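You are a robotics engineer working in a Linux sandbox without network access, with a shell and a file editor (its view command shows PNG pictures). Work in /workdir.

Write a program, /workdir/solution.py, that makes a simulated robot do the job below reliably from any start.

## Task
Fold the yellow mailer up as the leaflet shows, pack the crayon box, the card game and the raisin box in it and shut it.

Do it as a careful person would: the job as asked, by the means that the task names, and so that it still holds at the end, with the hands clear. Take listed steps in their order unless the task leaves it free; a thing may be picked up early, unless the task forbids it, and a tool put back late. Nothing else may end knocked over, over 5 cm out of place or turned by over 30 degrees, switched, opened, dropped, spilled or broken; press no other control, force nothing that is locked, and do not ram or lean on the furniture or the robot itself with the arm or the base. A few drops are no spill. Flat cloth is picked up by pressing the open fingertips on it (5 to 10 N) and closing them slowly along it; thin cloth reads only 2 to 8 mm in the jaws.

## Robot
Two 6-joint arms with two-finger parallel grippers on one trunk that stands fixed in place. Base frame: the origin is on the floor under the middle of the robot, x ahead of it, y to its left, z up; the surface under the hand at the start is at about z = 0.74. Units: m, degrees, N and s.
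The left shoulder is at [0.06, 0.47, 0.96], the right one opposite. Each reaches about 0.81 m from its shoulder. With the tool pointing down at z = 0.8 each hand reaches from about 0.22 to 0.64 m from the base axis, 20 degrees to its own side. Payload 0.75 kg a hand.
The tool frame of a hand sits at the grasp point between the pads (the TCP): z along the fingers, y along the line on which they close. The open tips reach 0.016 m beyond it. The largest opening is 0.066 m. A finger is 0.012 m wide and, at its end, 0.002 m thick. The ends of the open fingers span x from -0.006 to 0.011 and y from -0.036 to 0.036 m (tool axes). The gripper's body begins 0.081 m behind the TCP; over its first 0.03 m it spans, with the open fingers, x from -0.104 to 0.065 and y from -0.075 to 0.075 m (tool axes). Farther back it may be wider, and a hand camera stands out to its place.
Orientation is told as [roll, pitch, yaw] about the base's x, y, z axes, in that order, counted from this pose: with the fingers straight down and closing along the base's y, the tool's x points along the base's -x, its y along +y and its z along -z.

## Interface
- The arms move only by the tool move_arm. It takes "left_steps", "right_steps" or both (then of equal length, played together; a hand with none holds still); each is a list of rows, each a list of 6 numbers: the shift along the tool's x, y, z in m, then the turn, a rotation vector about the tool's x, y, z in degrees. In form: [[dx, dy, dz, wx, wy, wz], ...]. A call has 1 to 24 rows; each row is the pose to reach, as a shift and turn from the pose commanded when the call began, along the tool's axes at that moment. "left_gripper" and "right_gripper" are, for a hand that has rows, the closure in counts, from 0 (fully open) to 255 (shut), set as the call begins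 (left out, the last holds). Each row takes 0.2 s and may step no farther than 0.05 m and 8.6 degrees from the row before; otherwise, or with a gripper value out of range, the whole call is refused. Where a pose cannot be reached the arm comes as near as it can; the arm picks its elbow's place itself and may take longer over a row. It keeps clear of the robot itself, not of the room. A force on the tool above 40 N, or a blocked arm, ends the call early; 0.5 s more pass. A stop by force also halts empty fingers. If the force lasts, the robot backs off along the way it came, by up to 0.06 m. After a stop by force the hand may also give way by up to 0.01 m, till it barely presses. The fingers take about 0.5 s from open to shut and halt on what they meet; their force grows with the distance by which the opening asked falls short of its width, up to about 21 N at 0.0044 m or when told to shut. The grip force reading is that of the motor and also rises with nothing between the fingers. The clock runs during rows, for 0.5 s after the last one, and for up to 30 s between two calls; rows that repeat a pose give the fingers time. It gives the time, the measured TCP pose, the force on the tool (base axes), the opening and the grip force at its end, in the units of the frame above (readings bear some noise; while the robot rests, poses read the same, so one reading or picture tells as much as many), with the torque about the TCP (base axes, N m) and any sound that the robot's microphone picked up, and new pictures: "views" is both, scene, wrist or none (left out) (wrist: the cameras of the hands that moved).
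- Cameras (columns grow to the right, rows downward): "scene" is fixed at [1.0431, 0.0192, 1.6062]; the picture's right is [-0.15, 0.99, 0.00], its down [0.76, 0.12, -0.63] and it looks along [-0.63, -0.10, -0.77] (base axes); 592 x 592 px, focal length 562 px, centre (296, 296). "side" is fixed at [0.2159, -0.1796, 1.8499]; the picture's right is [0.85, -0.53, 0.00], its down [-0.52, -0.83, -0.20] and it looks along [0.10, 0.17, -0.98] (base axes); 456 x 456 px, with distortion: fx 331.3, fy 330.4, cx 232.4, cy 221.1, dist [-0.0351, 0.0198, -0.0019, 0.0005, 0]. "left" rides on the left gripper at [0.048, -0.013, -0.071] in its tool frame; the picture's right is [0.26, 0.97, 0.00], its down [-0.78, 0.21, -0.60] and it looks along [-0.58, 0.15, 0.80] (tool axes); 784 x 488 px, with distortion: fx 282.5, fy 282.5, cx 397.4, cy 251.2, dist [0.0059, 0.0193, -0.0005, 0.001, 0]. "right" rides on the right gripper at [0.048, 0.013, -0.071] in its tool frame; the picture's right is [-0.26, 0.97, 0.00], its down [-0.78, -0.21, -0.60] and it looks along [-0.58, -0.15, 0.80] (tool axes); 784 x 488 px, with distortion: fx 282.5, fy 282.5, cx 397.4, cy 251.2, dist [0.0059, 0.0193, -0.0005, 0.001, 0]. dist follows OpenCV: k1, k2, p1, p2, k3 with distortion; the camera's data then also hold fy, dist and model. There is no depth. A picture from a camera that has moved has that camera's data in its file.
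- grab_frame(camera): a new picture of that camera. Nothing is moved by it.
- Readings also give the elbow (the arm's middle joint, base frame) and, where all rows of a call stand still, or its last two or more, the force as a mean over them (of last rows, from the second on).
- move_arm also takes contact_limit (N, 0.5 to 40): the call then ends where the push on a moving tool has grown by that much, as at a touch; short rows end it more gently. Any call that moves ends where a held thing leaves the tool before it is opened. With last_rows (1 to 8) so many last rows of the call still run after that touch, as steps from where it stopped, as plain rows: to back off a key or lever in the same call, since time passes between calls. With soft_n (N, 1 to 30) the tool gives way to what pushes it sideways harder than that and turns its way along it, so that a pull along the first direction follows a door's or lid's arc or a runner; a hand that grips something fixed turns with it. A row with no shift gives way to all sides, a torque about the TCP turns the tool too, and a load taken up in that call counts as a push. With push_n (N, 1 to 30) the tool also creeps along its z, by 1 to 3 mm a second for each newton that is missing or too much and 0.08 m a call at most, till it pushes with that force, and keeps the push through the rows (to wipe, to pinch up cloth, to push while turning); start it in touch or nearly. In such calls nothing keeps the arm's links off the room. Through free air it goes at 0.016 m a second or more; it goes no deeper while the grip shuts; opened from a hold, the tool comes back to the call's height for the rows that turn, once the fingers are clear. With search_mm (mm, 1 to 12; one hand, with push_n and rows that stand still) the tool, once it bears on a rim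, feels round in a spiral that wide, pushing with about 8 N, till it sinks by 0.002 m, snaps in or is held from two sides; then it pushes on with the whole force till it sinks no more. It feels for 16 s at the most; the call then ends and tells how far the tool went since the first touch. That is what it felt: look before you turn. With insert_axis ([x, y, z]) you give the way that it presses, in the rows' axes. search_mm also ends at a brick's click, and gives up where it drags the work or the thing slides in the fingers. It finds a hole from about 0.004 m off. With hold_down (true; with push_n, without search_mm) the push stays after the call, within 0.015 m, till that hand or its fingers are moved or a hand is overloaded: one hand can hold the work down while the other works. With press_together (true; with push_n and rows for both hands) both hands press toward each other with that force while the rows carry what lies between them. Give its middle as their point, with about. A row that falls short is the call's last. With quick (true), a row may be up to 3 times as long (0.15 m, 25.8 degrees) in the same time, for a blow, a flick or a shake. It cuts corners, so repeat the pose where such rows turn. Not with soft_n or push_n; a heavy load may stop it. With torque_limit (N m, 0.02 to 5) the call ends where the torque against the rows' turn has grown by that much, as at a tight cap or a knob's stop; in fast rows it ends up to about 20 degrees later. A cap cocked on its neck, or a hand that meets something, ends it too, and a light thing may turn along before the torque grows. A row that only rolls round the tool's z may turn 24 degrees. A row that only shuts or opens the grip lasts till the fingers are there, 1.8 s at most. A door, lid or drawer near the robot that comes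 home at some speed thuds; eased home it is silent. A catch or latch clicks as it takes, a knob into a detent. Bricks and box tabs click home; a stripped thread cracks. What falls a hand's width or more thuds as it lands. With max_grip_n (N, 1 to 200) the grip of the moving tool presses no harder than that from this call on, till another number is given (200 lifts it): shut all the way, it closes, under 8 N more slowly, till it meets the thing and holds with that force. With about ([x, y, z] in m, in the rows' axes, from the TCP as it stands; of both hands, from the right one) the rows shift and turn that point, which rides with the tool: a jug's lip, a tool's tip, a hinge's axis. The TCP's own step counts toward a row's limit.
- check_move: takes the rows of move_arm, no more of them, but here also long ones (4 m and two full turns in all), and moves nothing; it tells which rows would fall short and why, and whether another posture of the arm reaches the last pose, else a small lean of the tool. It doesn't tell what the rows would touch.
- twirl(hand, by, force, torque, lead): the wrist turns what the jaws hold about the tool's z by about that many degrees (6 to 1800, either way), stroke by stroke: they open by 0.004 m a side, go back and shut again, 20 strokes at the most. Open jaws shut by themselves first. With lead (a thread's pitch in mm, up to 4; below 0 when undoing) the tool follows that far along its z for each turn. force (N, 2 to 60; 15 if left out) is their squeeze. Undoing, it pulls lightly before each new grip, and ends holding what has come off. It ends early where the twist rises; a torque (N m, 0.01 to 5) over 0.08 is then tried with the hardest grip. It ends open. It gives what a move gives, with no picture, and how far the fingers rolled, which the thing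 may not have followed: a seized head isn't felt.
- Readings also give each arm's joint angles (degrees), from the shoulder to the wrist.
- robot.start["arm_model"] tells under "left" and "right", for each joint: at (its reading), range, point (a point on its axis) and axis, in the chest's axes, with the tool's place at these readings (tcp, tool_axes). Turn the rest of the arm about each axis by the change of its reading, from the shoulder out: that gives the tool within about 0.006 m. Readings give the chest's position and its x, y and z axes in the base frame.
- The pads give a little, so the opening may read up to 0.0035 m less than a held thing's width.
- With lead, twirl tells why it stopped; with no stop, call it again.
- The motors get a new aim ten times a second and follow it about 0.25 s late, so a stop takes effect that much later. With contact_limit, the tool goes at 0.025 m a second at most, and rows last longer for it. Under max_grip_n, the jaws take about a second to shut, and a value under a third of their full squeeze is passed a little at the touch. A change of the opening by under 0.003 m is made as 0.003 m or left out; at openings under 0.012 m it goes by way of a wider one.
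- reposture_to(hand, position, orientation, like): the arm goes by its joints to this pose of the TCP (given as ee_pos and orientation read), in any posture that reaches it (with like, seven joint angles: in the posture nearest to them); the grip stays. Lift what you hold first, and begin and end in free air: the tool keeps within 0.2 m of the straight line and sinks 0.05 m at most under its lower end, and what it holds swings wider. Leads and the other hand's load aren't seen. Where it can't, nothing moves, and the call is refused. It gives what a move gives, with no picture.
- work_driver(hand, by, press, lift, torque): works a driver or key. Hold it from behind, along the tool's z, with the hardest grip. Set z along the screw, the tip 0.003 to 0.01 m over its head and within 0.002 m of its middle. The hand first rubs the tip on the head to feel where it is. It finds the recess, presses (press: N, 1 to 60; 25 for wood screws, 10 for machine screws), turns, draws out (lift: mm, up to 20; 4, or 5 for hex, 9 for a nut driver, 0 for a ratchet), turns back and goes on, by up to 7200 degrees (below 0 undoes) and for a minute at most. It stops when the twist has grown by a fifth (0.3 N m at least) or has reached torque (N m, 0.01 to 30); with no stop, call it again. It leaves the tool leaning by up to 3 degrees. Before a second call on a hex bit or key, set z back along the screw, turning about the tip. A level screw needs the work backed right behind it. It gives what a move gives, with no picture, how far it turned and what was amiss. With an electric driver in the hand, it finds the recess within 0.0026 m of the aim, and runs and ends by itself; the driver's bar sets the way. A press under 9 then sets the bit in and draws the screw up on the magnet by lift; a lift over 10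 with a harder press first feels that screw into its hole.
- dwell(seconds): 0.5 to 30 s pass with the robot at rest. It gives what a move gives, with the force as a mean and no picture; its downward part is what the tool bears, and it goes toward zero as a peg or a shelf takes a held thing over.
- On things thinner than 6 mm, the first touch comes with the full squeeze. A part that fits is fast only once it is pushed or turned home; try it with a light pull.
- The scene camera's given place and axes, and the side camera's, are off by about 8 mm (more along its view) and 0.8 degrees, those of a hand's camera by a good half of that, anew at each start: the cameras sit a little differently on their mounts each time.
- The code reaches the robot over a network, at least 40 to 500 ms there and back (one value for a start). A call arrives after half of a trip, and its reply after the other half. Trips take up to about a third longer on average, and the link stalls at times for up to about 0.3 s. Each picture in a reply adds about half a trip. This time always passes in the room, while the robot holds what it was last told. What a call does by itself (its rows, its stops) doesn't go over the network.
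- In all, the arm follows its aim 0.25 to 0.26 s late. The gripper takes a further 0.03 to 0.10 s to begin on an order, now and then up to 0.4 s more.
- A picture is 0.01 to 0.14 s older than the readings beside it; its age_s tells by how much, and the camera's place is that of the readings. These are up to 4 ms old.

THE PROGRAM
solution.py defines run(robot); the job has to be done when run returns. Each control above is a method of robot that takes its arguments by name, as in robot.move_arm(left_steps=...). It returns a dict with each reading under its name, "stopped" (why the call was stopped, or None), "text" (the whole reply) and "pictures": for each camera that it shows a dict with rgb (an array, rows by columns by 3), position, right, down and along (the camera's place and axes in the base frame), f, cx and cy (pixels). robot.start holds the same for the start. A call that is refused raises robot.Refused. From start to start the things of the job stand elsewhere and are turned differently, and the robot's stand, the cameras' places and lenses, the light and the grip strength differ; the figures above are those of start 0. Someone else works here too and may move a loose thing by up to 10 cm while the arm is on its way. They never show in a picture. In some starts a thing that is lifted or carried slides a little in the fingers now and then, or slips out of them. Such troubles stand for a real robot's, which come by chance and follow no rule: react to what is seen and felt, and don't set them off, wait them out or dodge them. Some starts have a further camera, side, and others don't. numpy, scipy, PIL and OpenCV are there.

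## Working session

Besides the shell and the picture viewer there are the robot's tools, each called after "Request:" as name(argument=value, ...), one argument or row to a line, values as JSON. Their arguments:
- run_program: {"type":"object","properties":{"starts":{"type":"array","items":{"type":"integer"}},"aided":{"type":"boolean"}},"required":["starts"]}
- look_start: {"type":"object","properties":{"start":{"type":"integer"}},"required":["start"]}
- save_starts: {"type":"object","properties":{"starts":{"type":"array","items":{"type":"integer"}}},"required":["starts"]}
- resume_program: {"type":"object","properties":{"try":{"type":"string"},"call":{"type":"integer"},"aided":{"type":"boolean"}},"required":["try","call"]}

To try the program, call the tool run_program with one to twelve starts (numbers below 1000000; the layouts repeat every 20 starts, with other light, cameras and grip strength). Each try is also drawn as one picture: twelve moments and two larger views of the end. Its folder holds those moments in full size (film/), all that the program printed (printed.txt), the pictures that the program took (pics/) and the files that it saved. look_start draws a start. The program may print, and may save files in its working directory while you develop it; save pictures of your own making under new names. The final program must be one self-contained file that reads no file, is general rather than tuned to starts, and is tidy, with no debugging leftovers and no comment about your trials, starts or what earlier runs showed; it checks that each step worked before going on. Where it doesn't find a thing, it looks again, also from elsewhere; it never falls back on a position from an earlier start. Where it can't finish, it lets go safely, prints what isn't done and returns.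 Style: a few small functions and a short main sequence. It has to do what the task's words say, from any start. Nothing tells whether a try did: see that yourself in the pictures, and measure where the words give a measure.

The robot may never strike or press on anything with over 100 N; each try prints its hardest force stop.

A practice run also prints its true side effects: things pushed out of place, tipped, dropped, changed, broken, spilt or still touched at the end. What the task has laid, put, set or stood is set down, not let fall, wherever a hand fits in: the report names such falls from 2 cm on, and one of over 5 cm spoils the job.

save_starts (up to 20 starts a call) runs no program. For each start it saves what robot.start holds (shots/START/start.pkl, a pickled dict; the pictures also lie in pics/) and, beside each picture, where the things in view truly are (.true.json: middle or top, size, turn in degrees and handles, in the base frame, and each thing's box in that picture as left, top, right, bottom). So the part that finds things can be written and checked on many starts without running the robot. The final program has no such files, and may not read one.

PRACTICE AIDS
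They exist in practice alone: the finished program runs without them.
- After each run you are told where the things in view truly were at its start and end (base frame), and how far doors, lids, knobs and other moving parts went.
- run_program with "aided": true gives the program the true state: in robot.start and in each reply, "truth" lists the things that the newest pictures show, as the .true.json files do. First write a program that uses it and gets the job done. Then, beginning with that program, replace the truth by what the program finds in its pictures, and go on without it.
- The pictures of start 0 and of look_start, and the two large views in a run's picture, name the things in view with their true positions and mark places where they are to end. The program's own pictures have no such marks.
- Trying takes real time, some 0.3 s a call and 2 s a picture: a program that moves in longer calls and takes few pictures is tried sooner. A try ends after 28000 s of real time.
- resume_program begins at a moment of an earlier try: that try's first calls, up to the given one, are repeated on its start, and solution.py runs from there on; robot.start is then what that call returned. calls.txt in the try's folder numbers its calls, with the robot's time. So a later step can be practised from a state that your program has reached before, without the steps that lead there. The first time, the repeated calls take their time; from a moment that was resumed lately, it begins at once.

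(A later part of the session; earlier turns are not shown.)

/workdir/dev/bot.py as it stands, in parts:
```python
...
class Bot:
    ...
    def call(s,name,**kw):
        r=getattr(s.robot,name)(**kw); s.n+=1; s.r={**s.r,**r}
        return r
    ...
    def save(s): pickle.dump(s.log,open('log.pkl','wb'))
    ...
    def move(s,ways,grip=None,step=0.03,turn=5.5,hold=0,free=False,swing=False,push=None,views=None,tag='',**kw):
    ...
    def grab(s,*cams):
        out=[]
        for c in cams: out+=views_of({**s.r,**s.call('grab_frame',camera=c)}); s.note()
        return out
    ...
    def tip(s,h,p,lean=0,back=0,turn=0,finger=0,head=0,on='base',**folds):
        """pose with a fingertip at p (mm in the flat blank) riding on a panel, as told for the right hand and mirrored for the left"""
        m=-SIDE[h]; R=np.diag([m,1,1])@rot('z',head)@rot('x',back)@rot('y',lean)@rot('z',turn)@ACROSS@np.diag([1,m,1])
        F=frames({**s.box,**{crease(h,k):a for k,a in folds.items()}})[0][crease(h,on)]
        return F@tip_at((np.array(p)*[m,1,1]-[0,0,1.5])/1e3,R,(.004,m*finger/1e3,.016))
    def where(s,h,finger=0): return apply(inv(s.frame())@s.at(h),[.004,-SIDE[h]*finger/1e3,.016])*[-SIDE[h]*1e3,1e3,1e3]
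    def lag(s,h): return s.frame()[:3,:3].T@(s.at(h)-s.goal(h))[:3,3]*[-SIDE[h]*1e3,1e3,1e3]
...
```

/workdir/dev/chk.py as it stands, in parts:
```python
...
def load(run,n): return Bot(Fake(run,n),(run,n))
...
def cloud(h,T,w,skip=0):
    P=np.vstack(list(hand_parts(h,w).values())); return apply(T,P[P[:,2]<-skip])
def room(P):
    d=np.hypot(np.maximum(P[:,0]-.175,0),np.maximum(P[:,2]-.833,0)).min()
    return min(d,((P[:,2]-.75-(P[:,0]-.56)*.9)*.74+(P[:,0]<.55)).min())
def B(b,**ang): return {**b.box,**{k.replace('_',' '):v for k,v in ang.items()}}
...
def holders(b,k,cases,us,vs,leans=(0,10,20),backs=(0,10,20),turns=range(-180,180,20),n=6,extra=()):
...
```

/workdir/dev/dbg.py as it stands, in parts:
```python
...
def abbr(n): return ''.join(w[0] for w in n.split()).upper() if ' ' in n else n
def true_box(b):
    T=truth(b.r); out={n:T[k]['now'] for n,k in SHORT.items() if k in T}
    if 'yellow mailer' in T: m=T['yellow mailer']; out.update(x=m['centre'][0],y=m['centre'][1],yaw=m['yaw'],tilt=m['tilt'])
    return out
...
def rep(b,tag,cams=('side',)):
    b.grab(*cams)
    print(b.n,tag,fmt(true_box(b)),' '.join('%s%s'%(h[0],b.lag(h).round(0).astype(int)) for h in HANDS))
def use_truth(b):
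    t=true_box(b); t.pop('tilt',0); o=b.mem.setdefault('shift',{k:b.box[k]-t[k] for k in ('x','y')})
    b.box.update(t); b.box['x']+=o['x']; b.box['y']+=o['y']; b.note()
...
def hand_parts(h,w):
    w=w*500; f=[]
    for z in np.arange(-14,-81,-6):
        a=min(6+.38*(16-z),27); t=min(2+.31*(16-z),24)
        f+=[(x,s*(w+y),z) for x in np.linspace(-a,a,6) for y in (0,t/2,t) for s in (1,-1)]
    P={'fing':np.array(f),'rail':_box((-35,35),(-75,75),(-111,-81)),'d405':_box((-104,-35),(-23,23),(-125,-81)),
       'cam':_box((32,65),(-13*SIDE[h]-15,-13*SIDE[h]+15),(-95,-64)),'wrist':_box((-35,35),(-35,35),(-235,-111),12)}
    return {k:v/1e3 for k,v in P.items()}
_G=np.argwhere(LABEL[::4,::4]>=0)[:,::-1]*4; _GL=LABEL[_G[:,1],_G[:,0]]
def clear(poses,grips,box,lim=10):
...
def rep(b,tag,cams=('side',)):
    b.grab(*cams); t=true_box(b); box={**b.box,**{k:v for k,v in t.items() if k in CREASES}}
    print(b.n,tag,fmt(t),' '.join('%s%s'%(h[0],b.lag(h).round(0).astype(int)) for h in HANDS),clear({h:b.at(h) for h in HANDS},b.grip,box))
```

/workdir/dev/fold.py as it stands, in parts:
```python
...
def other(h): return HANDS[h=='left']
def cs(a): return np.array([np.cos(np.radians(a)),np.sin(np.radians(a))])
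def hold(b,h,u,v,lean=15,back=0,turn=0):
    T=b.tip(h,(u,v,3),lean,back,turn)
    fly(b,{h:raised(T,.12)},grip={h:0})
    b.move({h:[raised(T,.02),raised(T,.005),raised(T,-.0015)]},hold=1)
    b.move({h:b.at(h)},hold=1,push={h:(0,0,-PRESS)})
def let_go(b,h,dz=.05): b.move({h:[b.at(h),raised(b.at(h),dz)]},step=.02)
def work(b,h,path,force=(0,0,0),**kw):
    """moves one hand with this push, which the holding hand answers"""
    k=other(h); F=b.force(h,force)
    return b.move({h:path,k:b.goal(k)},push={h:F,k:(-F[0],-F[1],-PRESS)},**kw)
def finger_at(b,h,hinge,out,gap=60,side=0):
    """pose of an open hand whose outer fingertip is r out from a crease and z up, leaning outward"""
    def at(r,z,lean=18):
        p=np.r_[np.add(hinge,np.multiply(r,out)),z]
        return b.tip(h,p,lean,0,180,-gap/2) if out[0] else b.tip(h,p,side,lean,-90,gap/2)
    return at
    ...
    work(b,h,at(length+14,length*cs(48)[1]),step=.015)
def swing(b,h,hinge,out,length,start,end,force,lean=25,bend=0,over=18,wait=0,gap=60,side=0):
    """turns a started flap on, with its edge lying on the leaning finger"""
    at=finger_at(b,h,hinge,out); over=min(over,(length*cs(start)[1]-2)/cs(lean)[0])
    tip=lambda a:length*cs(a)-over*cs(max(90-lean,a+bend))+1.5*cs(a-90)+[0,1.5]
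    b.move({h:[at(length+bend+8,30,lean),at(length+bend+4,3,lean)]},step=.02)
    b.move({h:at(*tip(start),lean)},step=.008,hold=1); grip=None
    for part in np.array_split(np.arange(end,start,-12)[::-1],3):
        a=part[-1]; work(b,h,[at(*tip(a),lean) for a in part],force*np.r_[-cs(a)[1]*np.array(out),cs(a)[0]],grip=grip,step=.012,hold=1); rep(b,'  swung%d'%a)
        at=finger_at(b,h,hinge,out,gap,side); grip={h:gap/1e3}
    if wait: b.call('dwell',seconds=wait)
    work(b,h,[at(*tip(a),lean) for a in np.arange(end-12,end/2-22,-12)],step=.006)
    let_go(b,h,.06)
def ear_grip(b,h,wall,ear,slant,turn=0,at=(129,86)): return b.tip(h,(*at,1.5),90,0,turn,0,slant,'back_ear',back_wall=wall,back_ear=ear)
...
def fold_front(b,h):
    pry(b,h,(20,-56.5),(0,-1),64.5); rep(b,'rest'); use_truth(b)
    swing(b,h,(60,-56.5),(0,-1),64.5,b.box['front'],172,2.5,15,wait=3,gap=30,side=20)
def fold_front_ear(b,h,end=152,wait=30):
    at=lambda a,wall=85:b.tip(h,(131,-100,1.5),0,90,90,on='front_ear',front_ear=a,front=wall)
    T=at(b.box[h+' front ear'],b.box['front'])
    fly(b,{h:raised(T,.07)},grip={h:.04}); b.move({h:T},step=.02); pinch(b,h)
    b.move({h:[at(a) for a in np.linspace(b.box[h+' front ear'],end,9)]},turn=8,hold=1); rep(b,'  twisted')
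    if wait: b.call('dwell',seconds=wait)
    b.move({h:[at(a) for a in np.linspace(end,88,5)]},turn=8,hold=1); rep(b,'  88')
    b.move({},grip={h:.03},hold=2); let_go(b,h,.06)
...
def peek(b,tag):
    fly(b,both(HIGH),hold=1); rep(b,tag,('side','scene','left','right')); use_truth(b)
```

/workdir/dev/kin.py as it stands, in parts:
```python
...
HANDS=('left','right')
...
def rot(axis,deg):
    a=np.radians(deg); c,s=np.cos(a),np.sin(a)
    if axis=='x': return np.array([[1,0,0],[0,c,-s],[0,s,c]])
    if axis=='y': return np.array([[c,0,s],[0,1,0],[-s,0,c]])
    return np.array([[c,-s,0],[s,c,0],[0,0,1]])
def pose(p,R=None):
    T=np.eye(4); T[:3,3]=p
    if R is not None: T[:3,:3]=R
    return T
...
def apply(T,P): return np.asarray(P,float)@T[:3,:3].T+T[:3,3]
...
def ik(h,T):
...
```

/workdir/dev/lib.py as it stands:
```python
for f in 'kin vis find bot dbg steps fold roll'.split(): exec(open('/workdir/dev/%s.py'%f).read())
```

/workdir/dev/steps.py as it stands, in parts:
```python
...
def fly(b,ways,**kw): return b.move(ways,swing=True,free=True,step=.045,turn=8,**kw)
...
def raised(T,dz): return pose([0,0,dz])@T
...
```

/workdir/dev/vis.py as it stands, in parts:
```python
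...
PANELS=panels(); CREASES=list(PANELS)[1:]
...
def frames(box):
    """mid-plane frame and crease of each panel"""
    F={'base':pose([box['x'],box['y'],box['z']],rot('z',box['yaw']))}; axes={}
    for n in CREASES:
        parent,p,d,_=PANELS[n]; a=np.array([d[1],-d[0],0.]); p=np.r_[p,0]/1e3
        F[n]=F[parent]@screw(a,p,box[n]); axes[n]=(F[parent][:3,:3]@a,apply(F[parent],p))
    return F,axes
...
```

Request:
resume_program(
  try="036_start16",
  call=130,
  aided=true,
)

```text
start 16: the program ran to its end; ended at 299 s after 41 calls; force stops 0; side effects: parcel is still touched; picture: runs/037_start16/film.png
truly, at the start (base frame, m): yellow mailer middle [0.35, 0.145, 0.741], turned 146.0 degrees; crayon box middle [0.357, 0.363, 0.748], turned -25.0 degrees; yellow mailer inside top [0.348, 0.142, 0.743], turned 146.0 degrees; card game middle [0.551, -0.341, 0.749], turned -67.0 degrees; raisin box middle [0.368, -0.368, 0.749], turned 21.0 degrees; yellow mailer front wall middle [0.4, 0.219, 0.741], turned to 0.0 degrees (shut 90.0, open 0.0); yellow mailer left lid wing middle [0.344, -0.064, 0.741], turned to 0.0 degrees (shut 90.0, open 0.0); yellow mailer right front ear middle [0.299, 0.284, 0.741], turned to -0.0 degrees (shut 90.0, open 0.0); yellow mailer right outer wall middle [0.241, 0.218, 0.741], turned to -0.0 degrees (shut 90.0, open 0.0); yellow mailer left front ear middle [0.499, 0.151, 0.741], turned to -0.0 degrees (shut 90.0, open 0.0); yellow mailer back wall middle [0.301, 0.071, 0.741], turned to -0.0 degrees (shut 90.0, open 0.0); yellow mailer tuck flap middle [0.206, -0.072, 0.741], turned to -0.0 degrees (shut 90.0, open 0.0); yellow mailer left outer wall middle [0.459, 0.072, 0.741], turned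 to -0.0 degrees (shut 90.0, open 0.0); yellow mailer right wall top middle [0.211, 0.238, 0.741], turned to -0.0 degrees (shut 90.0, open 0.0); yellow mailer lid middle [0.252, -0.002, 0.741], turned to -0.0 degrees (shut 90.0, open 0.0); yellow mailer right back ear middle [0.202, 0.139, 0.741], turned to 0.0 degrees (shut 90.0, open 0.0)
truly, at the end (base frame, m): yellow mailer middle [0.399, 0.005, 0.741], turned -87.0 degrees; crayon box middle [0.357, 0.363, 0.748], turned -25.0 degrees; yellow mailer inside top [0.403, 0.005, 0.743], turned -87.0 degrees; card game middle [0.551, -0.341, 0.749], turned -67.0 degrees; raisin box middle [0.368, -0.368, 0.749], turned 21.0 degrees; yellow mailer front wall middle [0.31, 0.001, 0.742], turned to 0.0 degrees (shut 90.0, open 0.0); yellow mailer left back ear middle [0.458, 0.103, 0.781], turned to 89.1 degrees (shut 90.0, open 0.0); yellow mailer back wall middle [0.48, 0.009, 0.763], turned to 41.2 degrees (shut 90.0, open 0.0); yellow mailer left outer wall middle [0.393, 0.136, 0.742], turned to 0.0 degrees (shut 90.0, open 0.0); yellow mailer right front ear middle [0.317, -0.119, 0.742], turned to 0.0 degrees (shut 90.0, open 0.0); yellow mailer left wall top middle [0.391, 0.172, 0.742], turned to 0.2 degrees (shut 90.0, open 0.0); yellow mailer left front ear middle [0.306, 0.121, 0.742], turned to 0.2 degrees (shut 90.0, open 0.0); yellow mailer right back ear middle [0.467, -0.089, 0.781], turned to 85.5 degrees (shut 90.0, open 0.0); yellow mailer lid middle [0.546, 0.012, 0.82], turned to -0.4 degrees (shut 90.0, open 0.0); yellow mailer left inner wall middle [0.389, 0.207, 0.742], turned to 0.0 degrees (shut 90.0, open 0.0); yellow mailer left lid wing middle [0.54, 0.123, 0.82], turned to 0.0 degrees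 (shut 90.0, open 0.0)
truly, parts that move: yellow mailer front wall turns from 90 (shut) to 0 (open) degrees: 0 at the start, 0 to 14.9 on the way, 0 at the end; yellow mailer left lid wing turns from 90 (shut) to 0 (open) degrees: 0 at the start, 0 to 0 on the way, 0 at the end; yellow mailer right front ear turns from 90 (shut) to 0 (open) degrees: -0 at the start, -0 to -0 on the way, 0 at the end; yellow mailer right outer wall turns from 90 (shut) to 0 (open) degrees: -0 at the start, -0 to -0 on the way, 0 at the end; yellow mailer left front ear turns from 90 (shut) to 0 (open) degrees: -0 at the start, -0 to 0.2 on the way, 0.2 at the end; yellow mailer back wall turns from 90 (shut) to 0 (open) degrees: -0 at the start, -0 to 87.9 on the way, 41.2 at the end; yellow mailer tuck flap turns from 90 (shut) to 0 (open) degrees: -0 at the start, -0 to -0 on the way, 0 at the end; yellow mailer left outer wall turns from 90 (shut) to 0 (open) degrees: -0 at the start, -0 to 0.1 on the way, 0 at the end
trial 20 4.5 20 [  22.4 -118.6    2.3]
  136 3 front 1.0 [-1.1  1.7  1.9] finger deg 1.7 [-0.3  3.  -0.8] [-6.5  6.2 -6.9] 396 5 -89 t0 [ 4.4 -3.7  0. ]
  138 6 front 3.8 [-1.3  2.4  5. ] finger deg 4.5 [-0.5  3.3 -0.9] [-8.4 -0.8 -6.1] 397 5 -89 t0 [ 4.5 -3.7 -0.1]
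  140 9 front 0.8 [ 7.  31.4 16.2] finger deg 14.4 [ 9.  31.4  7.4] [ 0.8  1.7 -4.5] 397 5 -88 t0 [ 4.5 -3.9 -0.1]
  142 12 front 0.8 [ 7.5 30.9 17.6] finger deg 15.6 [ 9.4 30.4  5.4] [-0.2  1.5 -4.9] 397 5 -88 t0 [ 4.5 -3.9 -0.1]
rest 0.8
trial 20 4.5 20 [  21.6 -119.9    2.2]
  151 3 front 1.3 [0.5 1.  1. ] finger deg 0.9 [ 0.6  1.2 -1.8] [-8.7 -0.1 -6.2] 397 5 -88 t0 [ 4.5 -4.  -0.1]
  153 6 front 3.6 [0.7 1.8 3.6] finger deg 3.2 [ 0.7  1.6 -2.5] [-8.2  2.1 -7.3] 398 5 -88 t0 [ 4.6 -3.9 -0.1]
  155 9 front 6.5 [1.3 2.5 7. ] finger deg 6.2 [ 1.1  1.8 -2.3] [-6.9  5.1 -6.6] 398 5 -88 t0 [ 4.6 -3.8 -0.1]
  157 12 front 9.1 [1.6 3.2 9.9] finger deg 8.8 [ 1.4  1.8 -2.8] [-9.9 -3.3 -7.5] 398 5 -88 t0 [ 4.6 -3.7 -0.1]
  159 15 front 11.0 [ 1.6  3.5 12.1] finger deg 10.7 [ 1.4  1.4 -3.9] [-9.  -2.2 -8.4] 399 5 -88 t0 [ 4.6 -3.7 -0.1]
  161 18 front 14.9 [ 1.7  4.7 16.4] finger deg 14.6 [ 1.3  1.6 -2.8] [-10.7  -6.2  -7.5] 399 5 -88 t0 [ 4.6 -3.7 -0.1]
  163 21 front 0.0 [10.1 34.8 26.8] finger deg 23.8 [11.1 30.2  5. ] [ 1.1  0.8 -5.4] 399 5 -87 t0 [ 4.6 -3.8 -0.1]
  165 24 front 0.0 [ 8.4 36.2 31.3] finger deg 27.8 [ 9.4 30.1  6.5] [ 1.8  3.7 -3.9] 399 5 -87 t0 [ 4.6 -3.8 -0.1]
  167 30 front 0.0 [ 8.8 37.8 36.2] finger deg 32.1 [ 9.9 28.7  5.3] [ 1.3  3.7 -5.8] 399 5 -87 t0 [ 4.6 -3.8 -0.1]
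  169 36 front 0.0 [ 9.7 41.3 42.4] finger deg 37.7 [10.7 28.5  5.8] [-0.2  0.3 -4.6] 399 5 -87 t0 [ 4.6 -3.9 -0.1]
rest 0.0
```

```bash
cd /workdir/dev; cat > e1.py <<'E'
def trial(b,h,u,F,lean,step,side=0,down=3):
    at0=finger_at(b,h,(u,-56.5),(0,-1),60,side); at=lambda r,z:at0(r,z,lean); L=64.5; inward=np.array([0,1,0]); f0=b.box['front']
    b.move({h:[raised(b.at(h),.01),at(L+7,15)]},free=True)
    b.move({h:at(L+7,-1.5)},step=.012,hold=1)
    z=b.lag(h)[2]-1.5; arc=lambda *angles:[at(*(L*cs(a)+[0,z])) for a in angles]
    work(b,h,arc(0),F*inward-[0,0,down],step=.004,hold=1); w0=b.where(h,30)
    work(b,h,arc(5,10,15),F*inward,step=step,hold=1); w1=b.where(h,30); b.grab('side'); t=true_box(b)
    print(b.n,(u,F,lean,step,side,down),'from %.1f front %.1f'%(f0,t['front']),w0.round(1),(w1-w0).round(1),'finger %.1f'%((w1-w0)[2]/L*57.3),'%.0f %.0f %.0f'%(t['x']*1e3,t['y']*1e3,t['yaw']))
    work(b,h,at(L+14,22),step=.02); b.grab('side'); use_truth(b)
def run(robot):
    b=Bot(robot,('036_start16',130))
    try:
        h='right'; fly(b,{h:finger_at(b,h,(20,-56.5),(0,-1))(72,100)},grip={h:.06})
        for a in ((20,3,8,.004),(20,3,8,.02),(20,3,20,.02),(20,2,8,.02),(20,4.5,8,.02),(20,4.5,8,.004),(20,4.5,20,.02),(10,4.5,8,.02,15),(10,4.5,0,.02,15),(10,3,0,.02,15),(10,3,20,.02,15),(0,6,8,.02,22),(0,6,20,.02,22)): trial(b,h,*a)
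    finally: b.save()
E
./mk e1.py
```

```text
(no output)
```

Request:
resume_program(
  try="036_start16",
  call=130,
  aided=true,
)

```text
start 16: the program ran to its end; ended at 323 s after 92 calls; force stops 0; side effects: parcel is still touched; picture: runs/038_start16/film.png
truly, at the start (base frame, m): yellow mailer middle [0.35, 0.145, 0.741], turned 146.0 degrees; crayon box middle [0.357, 0.363, 0.748], turned -25.0 degrees; yellow mailer inside top [0.348, 0.142, 0.743], turned 146.0 degrees; card game middle [0.551, -0.341, 0.749], turned -67.0 degrees; raisin box middle [0.368, -0.368, 0.749], turned 21.0 degrees; yellow mailer front wall middle [0.4, 0.219, 0.741], turned to 0.0 degrees (shut 90.0, open 0.0); yellow mailer left lid wing middle [0.344, -0.064, 0.741], turned to 0.0 degrees (shut 90.0, open 0.0); yellow mailer right front ear middle [0.299, 0.284, 0.741], turned to -0.0 degrees (shut 90.0, open 0.0); yellow mailer right outer wall middle [0.241, 0.218, 0.741], turned to -0.0 degrees (shut 90.0, open 0.0); yellow mailer left front ear middle [0.499, 0.151, 0.741], turned to -0.0 degrees (shut 90.0, open 0.0); yellow mailer back wall middle [0.301, 0.071, 0.741], turned to -0.0 degrees (shut 90.0, open 0.0); yellow mailer tuck flap middle [0.206, -0.072, 0.741], turned to -0.0 degrees (shut 90.0, open 0.0); yellow mailer left outer wall middle [0.459, 0.072, 0.741], turned to -0.0 degrees (shut 90.0, open 0.0); yellow mailer right wall top middle [0.211, 0.238, 0.741], turned to -0.0 degrees (shut 90.0, open 0.0); yellow mailer lid middle [0.252, -0.002, 0.741], turned to -0.0 degrees (shut 90.0, open 0.0); yellow mailer right back ear middle [0.202, 0.139, 0.741], turned to 0.0 degrees (shut 90.0, open 0.0)
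truly, at the end (base frame, m): yellow mailer middle [0.408, -0.002, 0.741], turned -76.0 degrees; crayon box middle [0.357, 0.363, 0.748], turned -25.0 degrees; yellow mailer inside top [0.412, -0.001, 0.743], turned -76.0 degrees; card game middle [0.551, -0.341, 0.749], turned -67.0 degrees; raisin box middle [0.368, -0.368, 0.749], turned 21.0 degrees; yellow mailer front wall middle [0.322, -0.023, 0.741], turned to 0.0 degrees (shut 90.0, open 0.0); yellow mailer left back ear middle [0.447, 0.106, 0.781], turned to 89.0 degrees (shut 90.0, open 0.0); yellow mailer left outer wall middle [0.377, 0.126, 0.742], turned to 0.0 degrees (shut 90.0, open 0.0); yellow mailer back wall middle [0.487, 0.017, 0.763], turned to 41.4 degrees (shut 90.0, open 0.0); yellow mailer left front ear middle [0.295, 0.094, 0.742], turned to 0.2 degrees (shut 90.0, open 0.0); yellow mailer left wall top middle [0.369, 0.16, 0.742], turned to 0.2 degrees (shut 90.0, open 0.0); yellow mailer right front ear middle [0.351, -0.139, 0.742], turned to 0.0 degrees (shut 90.0, open 0.0); yellow mailer right back ear middle [0.492, -0.081, 0.781], turned to 85.5 degrees (shut 90.0, open 0.0); yellow mailer left inner wall middle [0.36, 0.195, 0.742], turned to 0.0 degrees (shut 90.0, open 0.0); yellow mailer lid middle [0.551, 0.033, 0.82], turned to -0.4 degrees (shut 90.0, open 0.0); yellow mailer left lid wing middle [0.525, 0.141, 0.821], turned to 0.0 degrees (shut 90.0, open 0.0)
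truly, parts that move: yellow mailer front wall turns from 90 (shut) to 0 (open) degrees: 0 at the start, 0 to 10.5 on the way, 0 at the end; yellow mailer left lid wing turns from 90 (shut) to 0 (open) degrees: 0 at the start, 0 to 0 on the way, 0 at the end; yellow mailer right front ear turns from 90 (shut) to 0 (open) degrees: -0 at the start, -0 to -0 on the way, 0 at the end; yellow mailer right outer wall turns from 90 (shut) to 0 (open) degrees: -0 at the start, -0 to 0.1 on the way, 0 at the end; yellow mailer left front ear turns from 90 (shut) to 0 (open) degrees: -0 at the start, -0 to 0.2 on the way, 0.2 at the end; yellow mailer back wall turns from 90 (shut) to 0 (open) degrees: -0 at the start, -0 to 41.6 on the way, 41.4 at the end; yellow mailer tuck flap turns from 90 (shut) to 0 (open) degrees: -0 at the start, -0 to -0 on the way, -0 at the end; yellow mailer left outer wall turns from 90 (shut) to 0 (open) degrees: -0 at the start, -0 to 0.1 on the way, 0 at the end
136 (20, 3, 8, 0.004, 0, 3) from 0.0 front 10.3 [  20.  -121.6    1.7] [ 3.   4.1 12.1] finger 10.7 395 4 -89
143 (20, 3, 8, 0.02, 0, 3) from -0.0 front 10.1 [  21.7 -120.4    1.6] [ 1.5  2.4 11.8] finger 10.5 396 4 -88
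150 (20, 3, 20, 0.02, 0, 3) from 0.1 front 0.0 [  21.4 -120.7    2.4] [ 7.1 26.  19.7] finger 17.5 397 4 -87
157 (20, 2, 8, 0.02, 0, 3) from 0.0 front -0.0 [  20.  -124.8    1.6] [ 6.3 20.5 16.9] finger 15.1 398 3 -86
164 (20, 4.5, 8, 0.02, 0, 3) from 0.0 front 0.0 [  20.6 -120.6    1.9] [ 6.2 17.8 14.7] finger 13.0 401 4 -84
171 (20, 4.5, 8, 0.004, 0, 3) from 0.0 front 9.6 [  20.9 -119.7    1.6] [ 5.   6.5 11.3] finger 10.1 406 4 -82
178 (20, 4.5, 20, 0.02, 0, 3) from 0.0 front 0.0 [  21.2 -119.9    2.3] [13.5 28.8 20.4] finger 18.2 408 3 -81
185 (10, 4.5, 8, 0.02, 15, 3) from 0.0 front 9.5 [  11.  -119.4    2.8] [ 2.9  2.9 11.4] finger 10.1 410 3 -80
192 (10, 4.5, 0, 0.02, 15, 3) from 0.0 front 0.0 [ 25.6 -94.4   5.1] [-3.9  1.1 18.8] finger 16.7 412 3 -79
199 (10, 3, 0, 0.02, 15, 3) from 0.0 front 1.3 [  12.3 -119.9    4. ] [ 7.6 18.8 17.5] finger 15.5 412 3 -78
206 (10, 3, 20, 0.02, 15, 3) from 1.3 front 10.5 [  13.5 -120.     3.1] [ 0.2  1.2 11. ] finger 9.7 413 3 -78
213 (0, 6, 8, 0.02, 22, 3) from 0.0 front 0.5 [   3.8 -112.5    3.7] [10.9 24.4 21. ] finger 18.7 411 0 -77
220 (0, 6, 20, 0.02, 22, 3) from 0.5 front 0.0 [ 13.7 -97.4   6.8] [-3.1  4.6 20. ] finger 17.8 408 -2 -76
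```

```bash
cd /workdir/dev; python3 - <<'E'
s=open('fold.py').read()
a=s.index("def pry"); e=s.index("def swing")
s=s[:a]+'''def edge_arc(b,h,hinge,out,length,lean):
    """sets a fingertip on the table against a flap's edge; gives the poses that follow the edge up"""
    at=finger_at(b,h,hinge,out)
    b.move({h:at(length+7,15,lean)},free=True)
    b.move({h:at(length+7,-1.5,lean)},step=.012,hold=1)
    z=b.lag(h)[2]-1.5; arc=lambda *angles,off=0:[at(*(length*cs(a)+[off,z]),lean) for a in angles]
    work(b,h,arc(0),-3.2*np.r_[out,1],step=.004,hold=1)
    return arc
def pry(b,h,hinge,out,length,stiff=0):
    """starts a flat flap by the friction of one finger on its edge"""
    inward=-np.r_[out,0]
    fly(b,{h:finger_at(b,h,hinge,out)(length+7,100)},grip={h:.06})
    for wait in stiff or ():
        arc=edge_arc(b,h,hinge,out,length,7)
        work(b,h,arc(5,10,14),3.2*inward,step=.004,hold=1); b.grab('side'); print('up',true_box(b)['front'])
        if wait: b.call('dwell',seconds=wait)
        work(b,h,arc(9,3),3.2*inward,step=.004,hold=1); b.grab('side'); print('down',true_box(b)['front'])
        work(b,h,arc(3,off=7),step=.004); b.grab('side'); print('rest',true_box(b)['front']); use_truth(b)
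    arc=edge_arc(b,h,hinge,out,length,14 if stiff else 8)
    work(b,h,arc(8,16,24),3.2*inward,step=.004); rep(b,'  24')
    work(b,h,arc(36,48),2*inward,step=.015); rep(b,'  pried')
    work(b,h,arc(48,off=30),step=.015)
'''+s[e:]
s=s.replace("pry(b,h,(20,-56.5),(0,-1),64.5);","pry(b,h,(20,-56.5),(0,-1),64.5,(0,20));")
open('fold.py','w').write(s)
E
cat > e1.py <<'E'
def run(robot):
    b=Bot(robot,('036_start16',130))
    try:
        fold_front(b,'right'); rep(b,'front'); use_truth(b)
        assert b.box['front']>70
        for h in HANDS[::-1]:
            fold_front_ear(b,h); let_go(b,other(h),.12); peek(b,'front ear')
            if h=='right': hold(b,'right',45,15,20,0,100); b.grab('side'); use_truth(b)
    finally: b.save()
E
./mk e1.py
```

```text
(no output)
```

Request:
resume_program(
  try="036_start16",
  call=130,
  aided=true,
)

```text
start 16: the program crashed; ended at 292 s after 36 calls; force stops 1, the hardest at 40 N; side effects: parcel is still touched; parcel front is still touched; picture: runs/039_start16/film.png
truly, at the start (base frame, m): yellow mailer middle [0.35, 0.145, 0.741], turned 146.0 degrees; crayon box middle [0.357, 0.363, 0.748], turned -25.0 degrees; yellow mailer inside top [0.348, 0.142, 0.743], turned 146.0 degrees; card game middle [0.551, -0.341, 0.749], turned -67.0 degrees; raisin box middle [0.368, -0.368, 0.749], turned 21.0 degrees; yellow mailer front wall middle [0.4, 0.219, 0.741], turned to 0.0 degrees (shut 90.0, open 0.0); yellow mailer left lid wing middle [0.344, -0.064, 0.741], turned to 0.0 degrees (shut 90.0, open 0.0); yellow mailer right front ear middle [0.299, 0.284, 0.741], turned to -0.0 degrees (shut 90.0, open 0.0); yellow mailer right outer wall middle [0.241, 0.218, 0.741],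 turned to -0.0 degrees (shut 90.0, open 0.0); yellow mailer left front ear middle [0.499, 0.151, 0.741], turned to -0.0 degrees (shut 90.0, open 0.0); yellow mailer back wall middle [0.301, 0.071, 0.741], turned to -0.0 degrees (shut 90.0, open 0.0); yellow mailer tuck flap middle [0.206, -0.072, 0.741], turned to -0.0 degrees (shut 90.0, open 0.0); yellow mailer left outer wall middle [0.459, 0.072, 0.741], turned to -0.0 degrees (shut 90.0, open 0.0); yellow mailer right wall top middle [0.211, 0.238, 0.741], turned to -0.0 degrees (shut 90.0, open 0.0); yellow mailer lid middle [0.252, -0.002, 0.741], turned to -0.0 degrees (shut 90.0, open 0.0); yellow mailer right back ear middle [0.202, 0.139, 0.741], turned to 0.0 degrees (shut 90.0, open 0.0)
truly, at the end (base frame, m): yellow mailer middle [0.404, 0.007, 0.741], turned -85.0 degrees; crayon box middle [0.357, 0.363, 0.748], turned -25.0 degrees; yellow mailer inside top [0.408, 0.007, 0.743], turned -85.0 degrees; card game middle [0.551, -0.341, 0.749], turned -67.0 degrees; raisin box middle [0.368, -0.368, 0.749], turned 21.0 degrees; yellow mailer front wall middle [0.374, 0.004, 0.76], turned to 146.0 degrees (shut 90.0, open 0.0); yellow mailer right front ear middle [0.377, -0.114, 0.768], turned to -26.8 degrees (shut 90.0, open 0.0); yellow mailer left back ear middle [0.458, 0.107, 0.781], turned to 89.1 degrees (shut 90.0, open 0.0); yellow mailer back wall middle [0.484, 0.014, 0.763], turned to 41.4 degrees (shut 90.0, open 0.0); yellow mailer right back ear middle [0.475, -0.084, 0.781], turned to 85.5 degrees (shut 90.0, open 0.0); yellow mailer right outer wall middle [0.415, -0.124, 0.742], turned to 0.5 degrees (shut 90.0, open 0.0); yellow mailer left outer wall middle [0.392, 0.137, 0.742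], turned to 0.2 degrees (shut 90.0, open 0.0); yellow mailer left front ear middle [0.357, 0.12, 0.768], turned to -26.8 degrees (shut 90.0, open 0.0); yellow mailer right wall top middle [0.418, -0.16, 0.742], turned to 0.3 degrees (shut 90.0, open 0.0); yellow mailer left wall top middle [0.389, 0.173, 0.742], turned to 0.2 degrees (shut 90.0, open 0.0); yellow mailer lid middle [0.55, 0.019, 0.821], turned to -0.3 degrees (shut 90.0, open 0.0)
truly, parts that move: yellow mailer front wall turns from 90 (shut) to 0 (open) degrees: 0 at the start, 0 to 146 on the way, 146 at the end; yellow mailer left lid wing turns from 90 (shut) to 0 (open) degrees: 0 at the start, 0 to 0 on the way, 0 at the end; yellow mailer right front ear turns from 90 (shut) to 0 (open) degrees: -0 at the start, -26.9 to -0 on the way, -26.8 at the end; yellow mailer right outer wall turns from 90 (shut) to 0 (open) degrees: -0 at the start, -0 to 0.5 on the way, 0.5 at the end; yellow mailer left front ear turns from 90 (shut) to 0 (open) degrees: -0 at the start, -26.9 to 0.2 on the way, -26.8 at the end; yellow mailer back wall turns from 90 (shut) to 0 (open) degrees: -0 at the start, -0 to 41.4 on the way, 41.4 at the end; yellow mailer tuck flap turns from 90 (shut) to 0 (open) degrees: -0 at the start, -0 to -0 on the way, -0 at the end; yellow mailer left outer wall turns from 90 (shut) to 0 (open) degrees: -0 at the start, -0 to 0.2 on the way, 0.2 at the end
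up 9.0
down 3.0
rest 1.2
up 10.9
down 4.9
rest 1.0
155   24 front=20 back=41 LBE=89 RBE=86 | 396 4 -87 t0 l[ 4 -3  0] r[ 2  0 -5] 
157   pried front=44 back=41 LBE=89 RBE=86 | 396 4 -87 t0 l[ 4 -3  0] r[ 2 -2 -4] hands:26
159 rest front=17 back=41 LBE=89 RBE=86 | 396 4 -87 t0 l[ 4 -3  0] r[-1  0  0] 
163   swung76 front=80 back=41 LBE=89 RBE=86 | 398 4 -87 t0 l[ 4 -2  0] r[1 6 3] hands:30
165   swung124 front=122 back=41 LBE=89 RBE=86 | 398 4 -86 t0 l[ 4 -2  0] r[-1  1  0] 
TEXT 166 stopped in row 5 (right hand): the force on the tool passed its limit at 40 N (the readings are from after the stop); the commanded pose is now the measured one []
Traceback (most recent call last):
  File "solution.py", line 535, in run
    fold_front(b,'right'); rep(b,'front'); use_truth(b)
    ~~~~~~~~~~^^^^^^^^^^^
  File "solution.py", line 467, in fold_front
    swing(b,h,(60,-56.5),(0,-1),64.5,b.box['front'],172,2.5,15,wait=3,gap=30,side=20)
    ~~~~~^^^^^^^^^^^^^^^^^^^^^^^^^^^^^^^^^^^^^^^^^^^^^^^^^^^^^^^^^^^^^^^^^^^^^^^^^^^^
  File "solution.py", line 457, in swing
    a=part[-1]; work(b,h,[at(*tip(a),lean) for a in part],force*np.r_[-cs(a)[1]*np.array(out),cs(a)[0]],grip=grip,step=.012,hold=1); rep(b,'  swung%d'%a)
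                ~~~~^^^^^^^^^^^^^^^^^^^^^^^^^^^^^^^^^^^^^^^^^^^^^^^^^^^^^^^^^^^^^^^^^^^^^^^^^^^^^^^^^^^^^^^^^^^^^^^^^^^^^^^^^^^^^^^
  File "solution.py", line 421, in work
    return b.move({h:path,k:b.goal(k)},push={h:F,k:(-F[0],-F[1],-PRESS)},**kw)
           ~~~~~~^^^^^^^^^^^^^^^^^^^^^^^^^^^^^^^^^^^^^^^^^^^^^^^^^^^^^^^^^^^^^
  File "solution.py", line 286, in move
    s.note(tag); raise Trouble('a move was stopped: %s'%r['stopped'])
                 ^^^^^^^^^^^^^^^^^^^^^^^^^^^^^^^^^^^^^^^^^^^^^^^^^^^^
<run_path>.Trouble: a move was stopped: stopped in row 5 (right hand): the force on the tool passed its limit at 40 N (the readings are from after the stop); the commanded pose is now the measured one
```

```bash
cd /workdir/dev; cat > e1.py <<'E'
def run(robot):
    b=Bot(robot,('039_start16',165)); h='right'; out=(0,-1)
    try:
        at=finger_at(b,h,(60,-56.5),out,30,20); tip=lambda a:at(*(48*cs(a)+1.5*cs(a-90)+[0,1.5]),15)
        for top,wait in ((130,0),(138,0),(138,1),(138,1),(138,2),(138,4)):
            work(b,h,[tip(a) for a in np.arange(top,100,-12)[::-1]],2.5*np.r_[0,cs(top)[1],cs(top)[0]],step=.008,hold=1); rep(b,'top%d'%top)
            for _ in range(wait): b.call('dwell',seconds=30)
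            work(b,h,[tip(a) for a in np.arange(top,45,-12)],step=.005,hold=1); rep(b,'rest')
    finally: b.save()
E
./mk e1.py
```

```text
(no output)
```

Request:
resume_program(
  try="039_start16",
  call=165,
  aided=true,
)

```text
start 16: the program ran to its end; ended at 588 s after 32 calls; force stops 0; side effects: parcel is still touched; parcel front is still touched; picture: runs/040_start16/film.png
truly, at the start (base frame, m): yellow mailer middle [0.35, 0.145, 0.741], turned 146.0 degrees; crayon box middle [0.357, 0.363, 0.748], turned -25.0 degrees; yellow mailer inside top [0.348, 0.142, 0.743], turned 146.0 degrees; card game middle [0.551, -0.341, 0.749], turned -67.0 degrees; raisin box middle [0.368, -0.368, 0.749], turned 21.0 degrees; yellow mailer front wall middle [0.4, 0.219, 0.741], turned to 0.0 degrees (shut 90.0, open 0.0); yellow mailer left lid wing middle [0.344, -0.064, 0.741], turned to 0.0 degrees (shut 90.0, open 0.0); yellow mailer right front ear middle [0.299, 0.284, 0.741], turned to -0.0 degrees (shut 90.0, open 0.0); yellow mailer right outer wall middle [0.241, 0.218, 0.741], turned to -0.0 degrees (shut 90.0, open 0.0); yellow mailer left front ear middle [0.499, 0.151, 0.741], turned to -0.0 degrees (shut 90.0, open 0.0); yellow mailer back wall middle [0.301, 0.071, 0.741], turned to -0.0 degrees (shut 90.0, open 0.0); yellow mailer tuck flap middle [0.206, -0.072, 0.741], turned to -0.0 degrees (shut 90.0, open 0.0); yellow mailer left outer wall middle [0.459, 0.072, 0.741], turned to -0.0 degrees (shut 90.0, open 0.0); yellow mailer right wall top middle [0.211, 0.238, 0.741], turned to -0.0 degrees (shut 90.0, open 0.0); yellow mailer lid middle [0.252, -0.002, 0.741], turned to -0.0 degrees (shut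 90.0, open 0.0); yellow mailer right back ear middle [0.202, 0.139, 0.741], turned to 0.0 degrees (shut 90.0, open 0.0)
truly, at the end (base frame, m): yellow mailer middle [0.401, 0.005, 0.741], turned -85.0 degrees; crayon box middle [0.357, 0.363, 0.748], turned -25.0 degrees; yellow mailer inside top [0.405, 0.005, 0.743], turned -85.0 degrees; card game middle [0.551, -0.341, 0.749], turned -67.0 degrees; raisin box middle [0.368, -0.368, 0.749], turned 21.0 degrees; yellow mailer front wall middle [0.338, -0.001, 0.773], turned to 78.7 degrees (shut 90.0, open 0.0); yellow mailer right front ear middle [0.349, -0.12, 0.772], turned to -1.1 degrees (shut 90.0, open 0.0); yellow mailer left back ear middle [0.455, 0.105, 0.781], turned to 89.0 degrees (shut 90.0, open 0.0); yellow mailer back wall middle [0.481, 0.012, 0.763], turned to 41.3 degrees (shut 90.0, open 0.0); yellow mailer left outer wall middle [0.389, 0.135, 0.742], turned to 0.0 degrees (shut 90.0, open 0.0); yellow mailer left front ear middle [0.327, 0.119, 0.772], turned to -1.1 degrees (shut 90.0, open 0.0); yellow mailer right outer wall middle [0.413, -0.126, 0.742], turned to 0.0 degrees (shut 90.0, open 0.0); yellow mailer left wall top middle [0.385, 0.171, 0.742], turned to 0.2 degrees (shut 90.0, open 0.0); yellow mailer right wall top middle [0.416, -0.161, 0.742], turned to 0.2 degrees (shut 90.0, open 0.0); yellow mailer lid middle [0.547, 0.018, 0.82], turned to -0.4 degrees (shut 90.0, open 0.0); yellow mailer right back ear middle [0.473, -0.086, 0.781], turned to 85.5 degrees (shut 90.0, open 0.0)
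truly, parts that move: yellow mailer front wall turns from 90 (shut) to 0 (open) degrees: 0 at the start, 0 to 137.5 on the way, 78.7 at the end; yellow mailer left lid wing turns from 90 (shut) to 0 (open) degrees: 0 at the start, 0 to 0 on the way, 0 at the end; yellow mailer right front ear turns from 90 (shut) to 0 (open) degrees: -0 at the start, -5.6 to -0 on the way, -1.1 at the end; yellow mailer right outer wall turns from 90 (shut) to 0 (open) degrees: -0 at the start, -0 to 0.1 on the way, 0 at the end; yellow mailer left front ear turns from 90 (shut) to 0 (open) degrees: -0 at the start, -5.6 to 0.2 on the way, -1.1 at the end; yellow mailer back wall turns from 90 (shut) to 0 (open) degrees: -0 at the start, -0 to 41.3 on the way, 41.3 at the end; yellow mailer tuck flap turns from 90 (shut) to 0 (open) degrees: -0 at the start, -0 to -0 on the way, -0 at the end; yellow mailer left outer wall turns from 90 (shut) to 0 (open) degrees: -0 at the start, -0 to 0.1 on the way, 0 at the end
167 top130 front=130 back=41 LBE=89 RBE=86 | 398 4 -86 t0 l[ 4 -2  0] r[ 0  1 -1] 
169 rest front=69 back=41 LBE=89 RBE=86 | 398 4 -86 t0 l[ 4 -2  0] r[0 1 0] 
171 top138 front=137 back=41 LFE=-4 LBE=89 RFE=-4 RBE=86 | 399 4 -86 t0 l[ 4 -2  0] r[ 2 -2 -3] 
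173 rest front=75 back=41 LFE=-1 LBE=89 RFE=-1 RBE=86 | 399 4 -86 t0 l[ 4 -2  0] r[-1  1  2] 
175 top138 front=137 back=41 LFE=-4 LBE=89 RFE=-4 RBE=86 | 399 4 -86 t0 l[ 4 -2  0] r[ 3 -1 -3] 
178 rest front=82 back=41 LFE=-1 LBE=89 RFE=-1 RBE=86 | 399 4 -86 t0 l[ 5 -2  0] r[-1  2  2] 
180 top138 front=137 back=41 LFE=-5 LBE=89 RFE=-5 RBE=86 | 399 4 -86 t0 l[ 5 -2  0] r[ 3  0 -3] 
183 rest front=80 back=41 LFE=-1 LBE=89 RFE=-1 RBE=86 | 399 4 -85 t0 l[ 5 -2  0] r[1 2 0] 
185 top138 front=137 back=41 LFE=-5 LBE=89 RFE=-5 RBE=86 | 399 4 -85 t0 l[ 5 -2  0] r[ 3  0 -3] 
189 rest front=80 back=41 LFE=-1 LBE=89 RFE=-1 RBE=86 | 400 5 -85 t0 l[ 5 -2 -1] r[ 1  1 -1] 
191 top138 front=137 back=41 LFE=-4 LBE=89 RFE=-4 RBE=86 | 400 5 -85 t0 l[ 5 -2  0] r[ 3  1 -2] 
197 rest front=79 back=41 LFE=-1 LBE=89 RFE=-1 RBE=86 | 401 5 -85 t0 l[ 5 -1 -1] r[0 2 0]
```

```bash
cd /workdir/dev
cat >> chk.py <<'E'
def near(h,T,w,box,skip=(),lim=14):
    """nearest panels to the whole hand, fingertips included"""
    F,_=frames(box); names=list(PANELS); w2=w*500
    tips=np.array([(x+4*(z>0),s*(w2+y),z) for z in np.arange(16,-14,-4) for x in np.linspace(-1,1,5)*(6+.38*(16-z)) for y in (0,2+.31*(16-z)) for s in (1,-1)])/1e3
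    parts=dict(hand_parts(h,w),tips=tips); out=[]
    for i,(n,Tp) in enumerate(F.items()):
        if abbr(n) in skip: continue
        tree=cKDTree(apply(Tp,np.c_[(_G[_GL==i]-300)/1e3,np.zeros((_GL==i).sum())])) if (_GL==i).any() else None
        if tree is None: continue
        d,k=min((tree.query(apply(T,P))[0].min()*1e3-1.5,k) for k,P in parts.items())
        if d<lim: out.append('%s~%s:%.0f'%(k,abbr(n),d))
    q=ik(h,T); return ('NO IK' if q is None else str(q.round().astype(int)))+' room %.0f '%(room(cloud(h,T,w))*1e3)+' '.join(out)
E
cat > t.py <<'E'
exec(open('chk.py').read())
b=load('040_start16',197); b.box.update(x=.40,y=0,yaw=-90,front=80); b.box.update({'left front ear':88,'right front ear':88,'right inner':14}); h,k='left','right'
for at,sl,tn in (((120,98),55,0),((122,95),52,0),((122,95),45,0),((120,98),40,180)):
  print(at,sl,tn); cases=[]
  for a,w in ((41,.03),(41,.003),(65,.003),(91,.003),(91,.02)):
    box=B(b,back=a); T=ear_grip(b,h,a,88,sl,tn,at); cases.append((box,T,w)); print('  ',a,w,near(h,T,w,box,('LBE',)))
  if sl==52: holders(b,k,cases[:3]+[(B(b,back=75),ear_grip(b,h,75,88,sl,tn,at),.003)],(40,55,140),(-20,0),backs=(0,10,20),leans=(0,10,20),n=5)
E
time python3 t.py
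```

```text
(120, 98) 55 0
   41 0.03 [-39  63  37 -10  91 143] room 80 
   41 0.003 [-39  63  37 -10  91 143] room 80 
   65 0.003 [-47  42  76   8  54 131] room 156 
   91 0.003 [-57  37  98  55  36  82] room 85 fing~LFE:3
   91 0.02 [-57  37  98  55  36  82] room 85 fing~LFE:9
(122, 95) 52 0
   41 0.03 [-40  58  45  -8  85 143] room 216 
   41 0.003 [-40  58  45  -8  85 143] room 216 
   65 0.003 [-48  41  80  11  50 127] room 147 
   91 0.003 [-58  37  99  62  36  74] room 80 fing~LFE:-1
   91 0.02 [-58  37  99  62  36  74] room 80 fing~LFE:7
(140, -20, 0, 0, 0) [98. inf inf] [  46.   38.   93.    0.   48. -134.]
(140, -20, 10, 0, 0) [97. inf inf] [  43.   35.  101.   12.   38. -146.]
(140, -20, 20, 10, 160) [129.  39.  inf] [ 41.  32. 112.  29.  18.  33.]
(140, -20, 10, 0, -20) [97. 39. inf] [  43.   35.  100.   12.   38. -126.]
(140, 0, 20, 10, 160) [149.  38.  inf] [ 40.  33. 109.  28.  20.  33.]
(122, 95) 45 0
   41 0.03 [-41  52  56  -4  74 141] room 200 
   41 0.003 [-41  52  56  -4  74 141] room 200 
   65 0.003 [-50  39  86  21  44 118] room 133 
   91 0.003 [-60  39 102  76  39  59] room 77 d405~front:10 fing~LFE:-0
   91 0.02 [-60  39 102  76  39  59] room 77 d405~front:10 fing~LFE:6
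(120, 98) 40 180
   41 0.03 [-42  51  59  -1  69 -40] room 88 
   41 0.003 [-42  51  59  -1  69 -40] room 88 
   65 0.003 [-51  38  87  28  41 -68] room 176 
   91 0.003 [ -61   39  103   83   42 -127] room 90 cam~front:-0 fing~LFE:-1
   91 0.02 [ -61   39  103   83   42 -127] room 90 cam~front:-0 cam~LFE:2
real	0m5.166s
user	0m5.215s
sys	0m0.043s
```

```bash
cd /workdir/dev; cat > t.py <<'E'
exec(open('chk.py').read())
b=load('040_start16',197); b.box.update(x=.40,y=0,yaw=-90,front=80); b.box.update({'right front ear':88,'right inner':14}); h,k='left','right'
for a,w in ((41,.03),(65,.003),(91,.003),(91,.02)):
    box=B(b,back=a); T=ear_grip(b,h,a,88,53,0,(126,92)); print('  ',a,w,near(h,T,w,box,('LBE',)))
H=ear_grip(b,h,91,88,53,0,(126,92)); b.box['back']=91; h,k=k,h
print('swing'); at=finger_at(b,h,(98.3,0),(1,0))
for a in (11,50,90,100):
    tip=123*cs(a)-20*cs(max(55,a+17)); box=B(b,right_outer=max(0,a-17),right_top=10,right_inner=25); T=at(*tip,35); print(a,near(h,T,.06,box,('RI',)),clear({h:T,k:H},{h:.06,k:.003},box,0))
print('roll'); at=lambda u,z,gap=60:b.tip(h,(u,0,z),0,16,0,-gap/2)
for a,g in ((90,60),(135,60),(175,60),(205,52),(245,28),(270,10)):
    box=B(b,right_outer=90,right_top=(a-90)/2,right_inner=(a-90)/2); T=at(*(np.array([95,68])+47*cs(a)),g); print(a,near(h,T,g/1e3,box,('RI',)),clear({h:T,k:H},{h:g/1e3,k:.003},box,0))
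b.box.update({'right outer':90,'right top':90,'right inner':90,'front':86}); H=b.tip('right',(95,0,25),0,16,0); h,k=k,h
print('twist')
for tn in (90,-90):
  for tilt in (0,15):
    for a in (0,40,80,120,152):
        T=b.tip(h,(131,-100,1.5),0,90,tn,on='front_ear',front_ear=a,front=86); p=apply(T,[0,0,.016]); T=pose(p)@pose([0,0,0],rot('y',-tilt))@pose(-p)@T
        box=B(b,left_front_ear=a); print(tn,tilt,a,near(h,T,.003,box,('LFE',)),clear({h:T,k:H},{h:.003,k:.01},box,0))
E
time python3 t.py
```

```text
   41 0.03 [-40  58  46  -9  85 143] room 215 
   65 0.003 [-48  40  80  10  51 128] room 144 
   91 0.003 [-58  37 100  61  36  75] room 77 
   91 0.02 [-58  37 100  61  36  75] room 77 
swing
11 [ 25  31 113  62  36 -27] room 164  
50 [ 30  24 108  50  40  -7] room 176  
90 [38 26 98 43 42  9] room 188  
100 [40 28 95 42 42 12] room 188 rail~tuck:13 
roll
90 [  51   25   94  -16   52 -120] room 127  
135 [  54   30   88  -16   53 -118] room 118  
175 [  55   35   86  -17   51 -116] room 103 tips~RO:11 tips~RT:9 hands:27
205 [  55   38   86  -18   48 -114] room 96 tips~RFE:7 tips~RBE:5 tips~RO:5 tips~RT:5 hands:26
245 [  54   39   89  -19   44 -113] room 90 fing~RFE:5 tips~RBE:3 tips~RO:3 fing~RT:4 
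270 [  53   38   92  -19   42 -113] room 88 tips~RFE:-0 tips~RBE:2 tips~RO:2 fing~RT:0 
twist
90 0 0 [ -52   29  101    4   47 -144] room 94  
90 0 40 [ -50   32   95    4   51 -102] room 114 rail~LW:14 
90 0 80 [-50  36  87   4  55 -63] room 138 d405~lid:5 d405~tuck:11 d405~LW:-0 
90 0 120 [-53  40  81   4  57 -25] room 128 d405~lid:-0 d405~tuck:-0 hands:12
90 0 152 [-55  40  80   4  58   5] room 105 tips~front:3 hands:2
90 15 0 [ -58   26  110   27   37 -169] room 66  
90 15 40 [ -56   29  104   25   39 -124] room 86  
90 15 80 [-56  33  97  24  42 -82] room 115 d405~lid:9 d405~LW:9 
90 15 120 [-58  36  91  23  46 -43] room 104 fing~front:6 d405~lid:13 d405~tuck:14 hands:12
90 15 152 [-61  37  89  23  47 -14] room 76 tips~front:-1 hands:2
-90 0 0 [-52  30  99   4  48  35] room 94  
-90 0 40 [-51  33  94   4  51  77] room 105  
-90 0 80 [-51  36  88   4  54 117] room 94  
-90 0 120 [-53  38  83   4  56 155] room 95 tips~front:9 hands:16
-90 0 152 [ -55   39   82    4   57 -175] room 101 tips~front:0 hands:28
-90 15 0 [-58  27 108  27  38  11] room 66  
-90 15 40 [-57  29 103  25  40  55] room 76 fing~front:13 
-90 15 80 [-57  32  97  24  42  97] room 65 fing~front:8 
-90 15 120 [-59  35  93  23  45 136] room 66 tips~front:0 hands:16
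-90 15 152 [-61  35  92  23  46 166] room 73 tips~front:-0 hands:28
real	0m1.402s
user	0m1.537s
sys	0m0.064s
```

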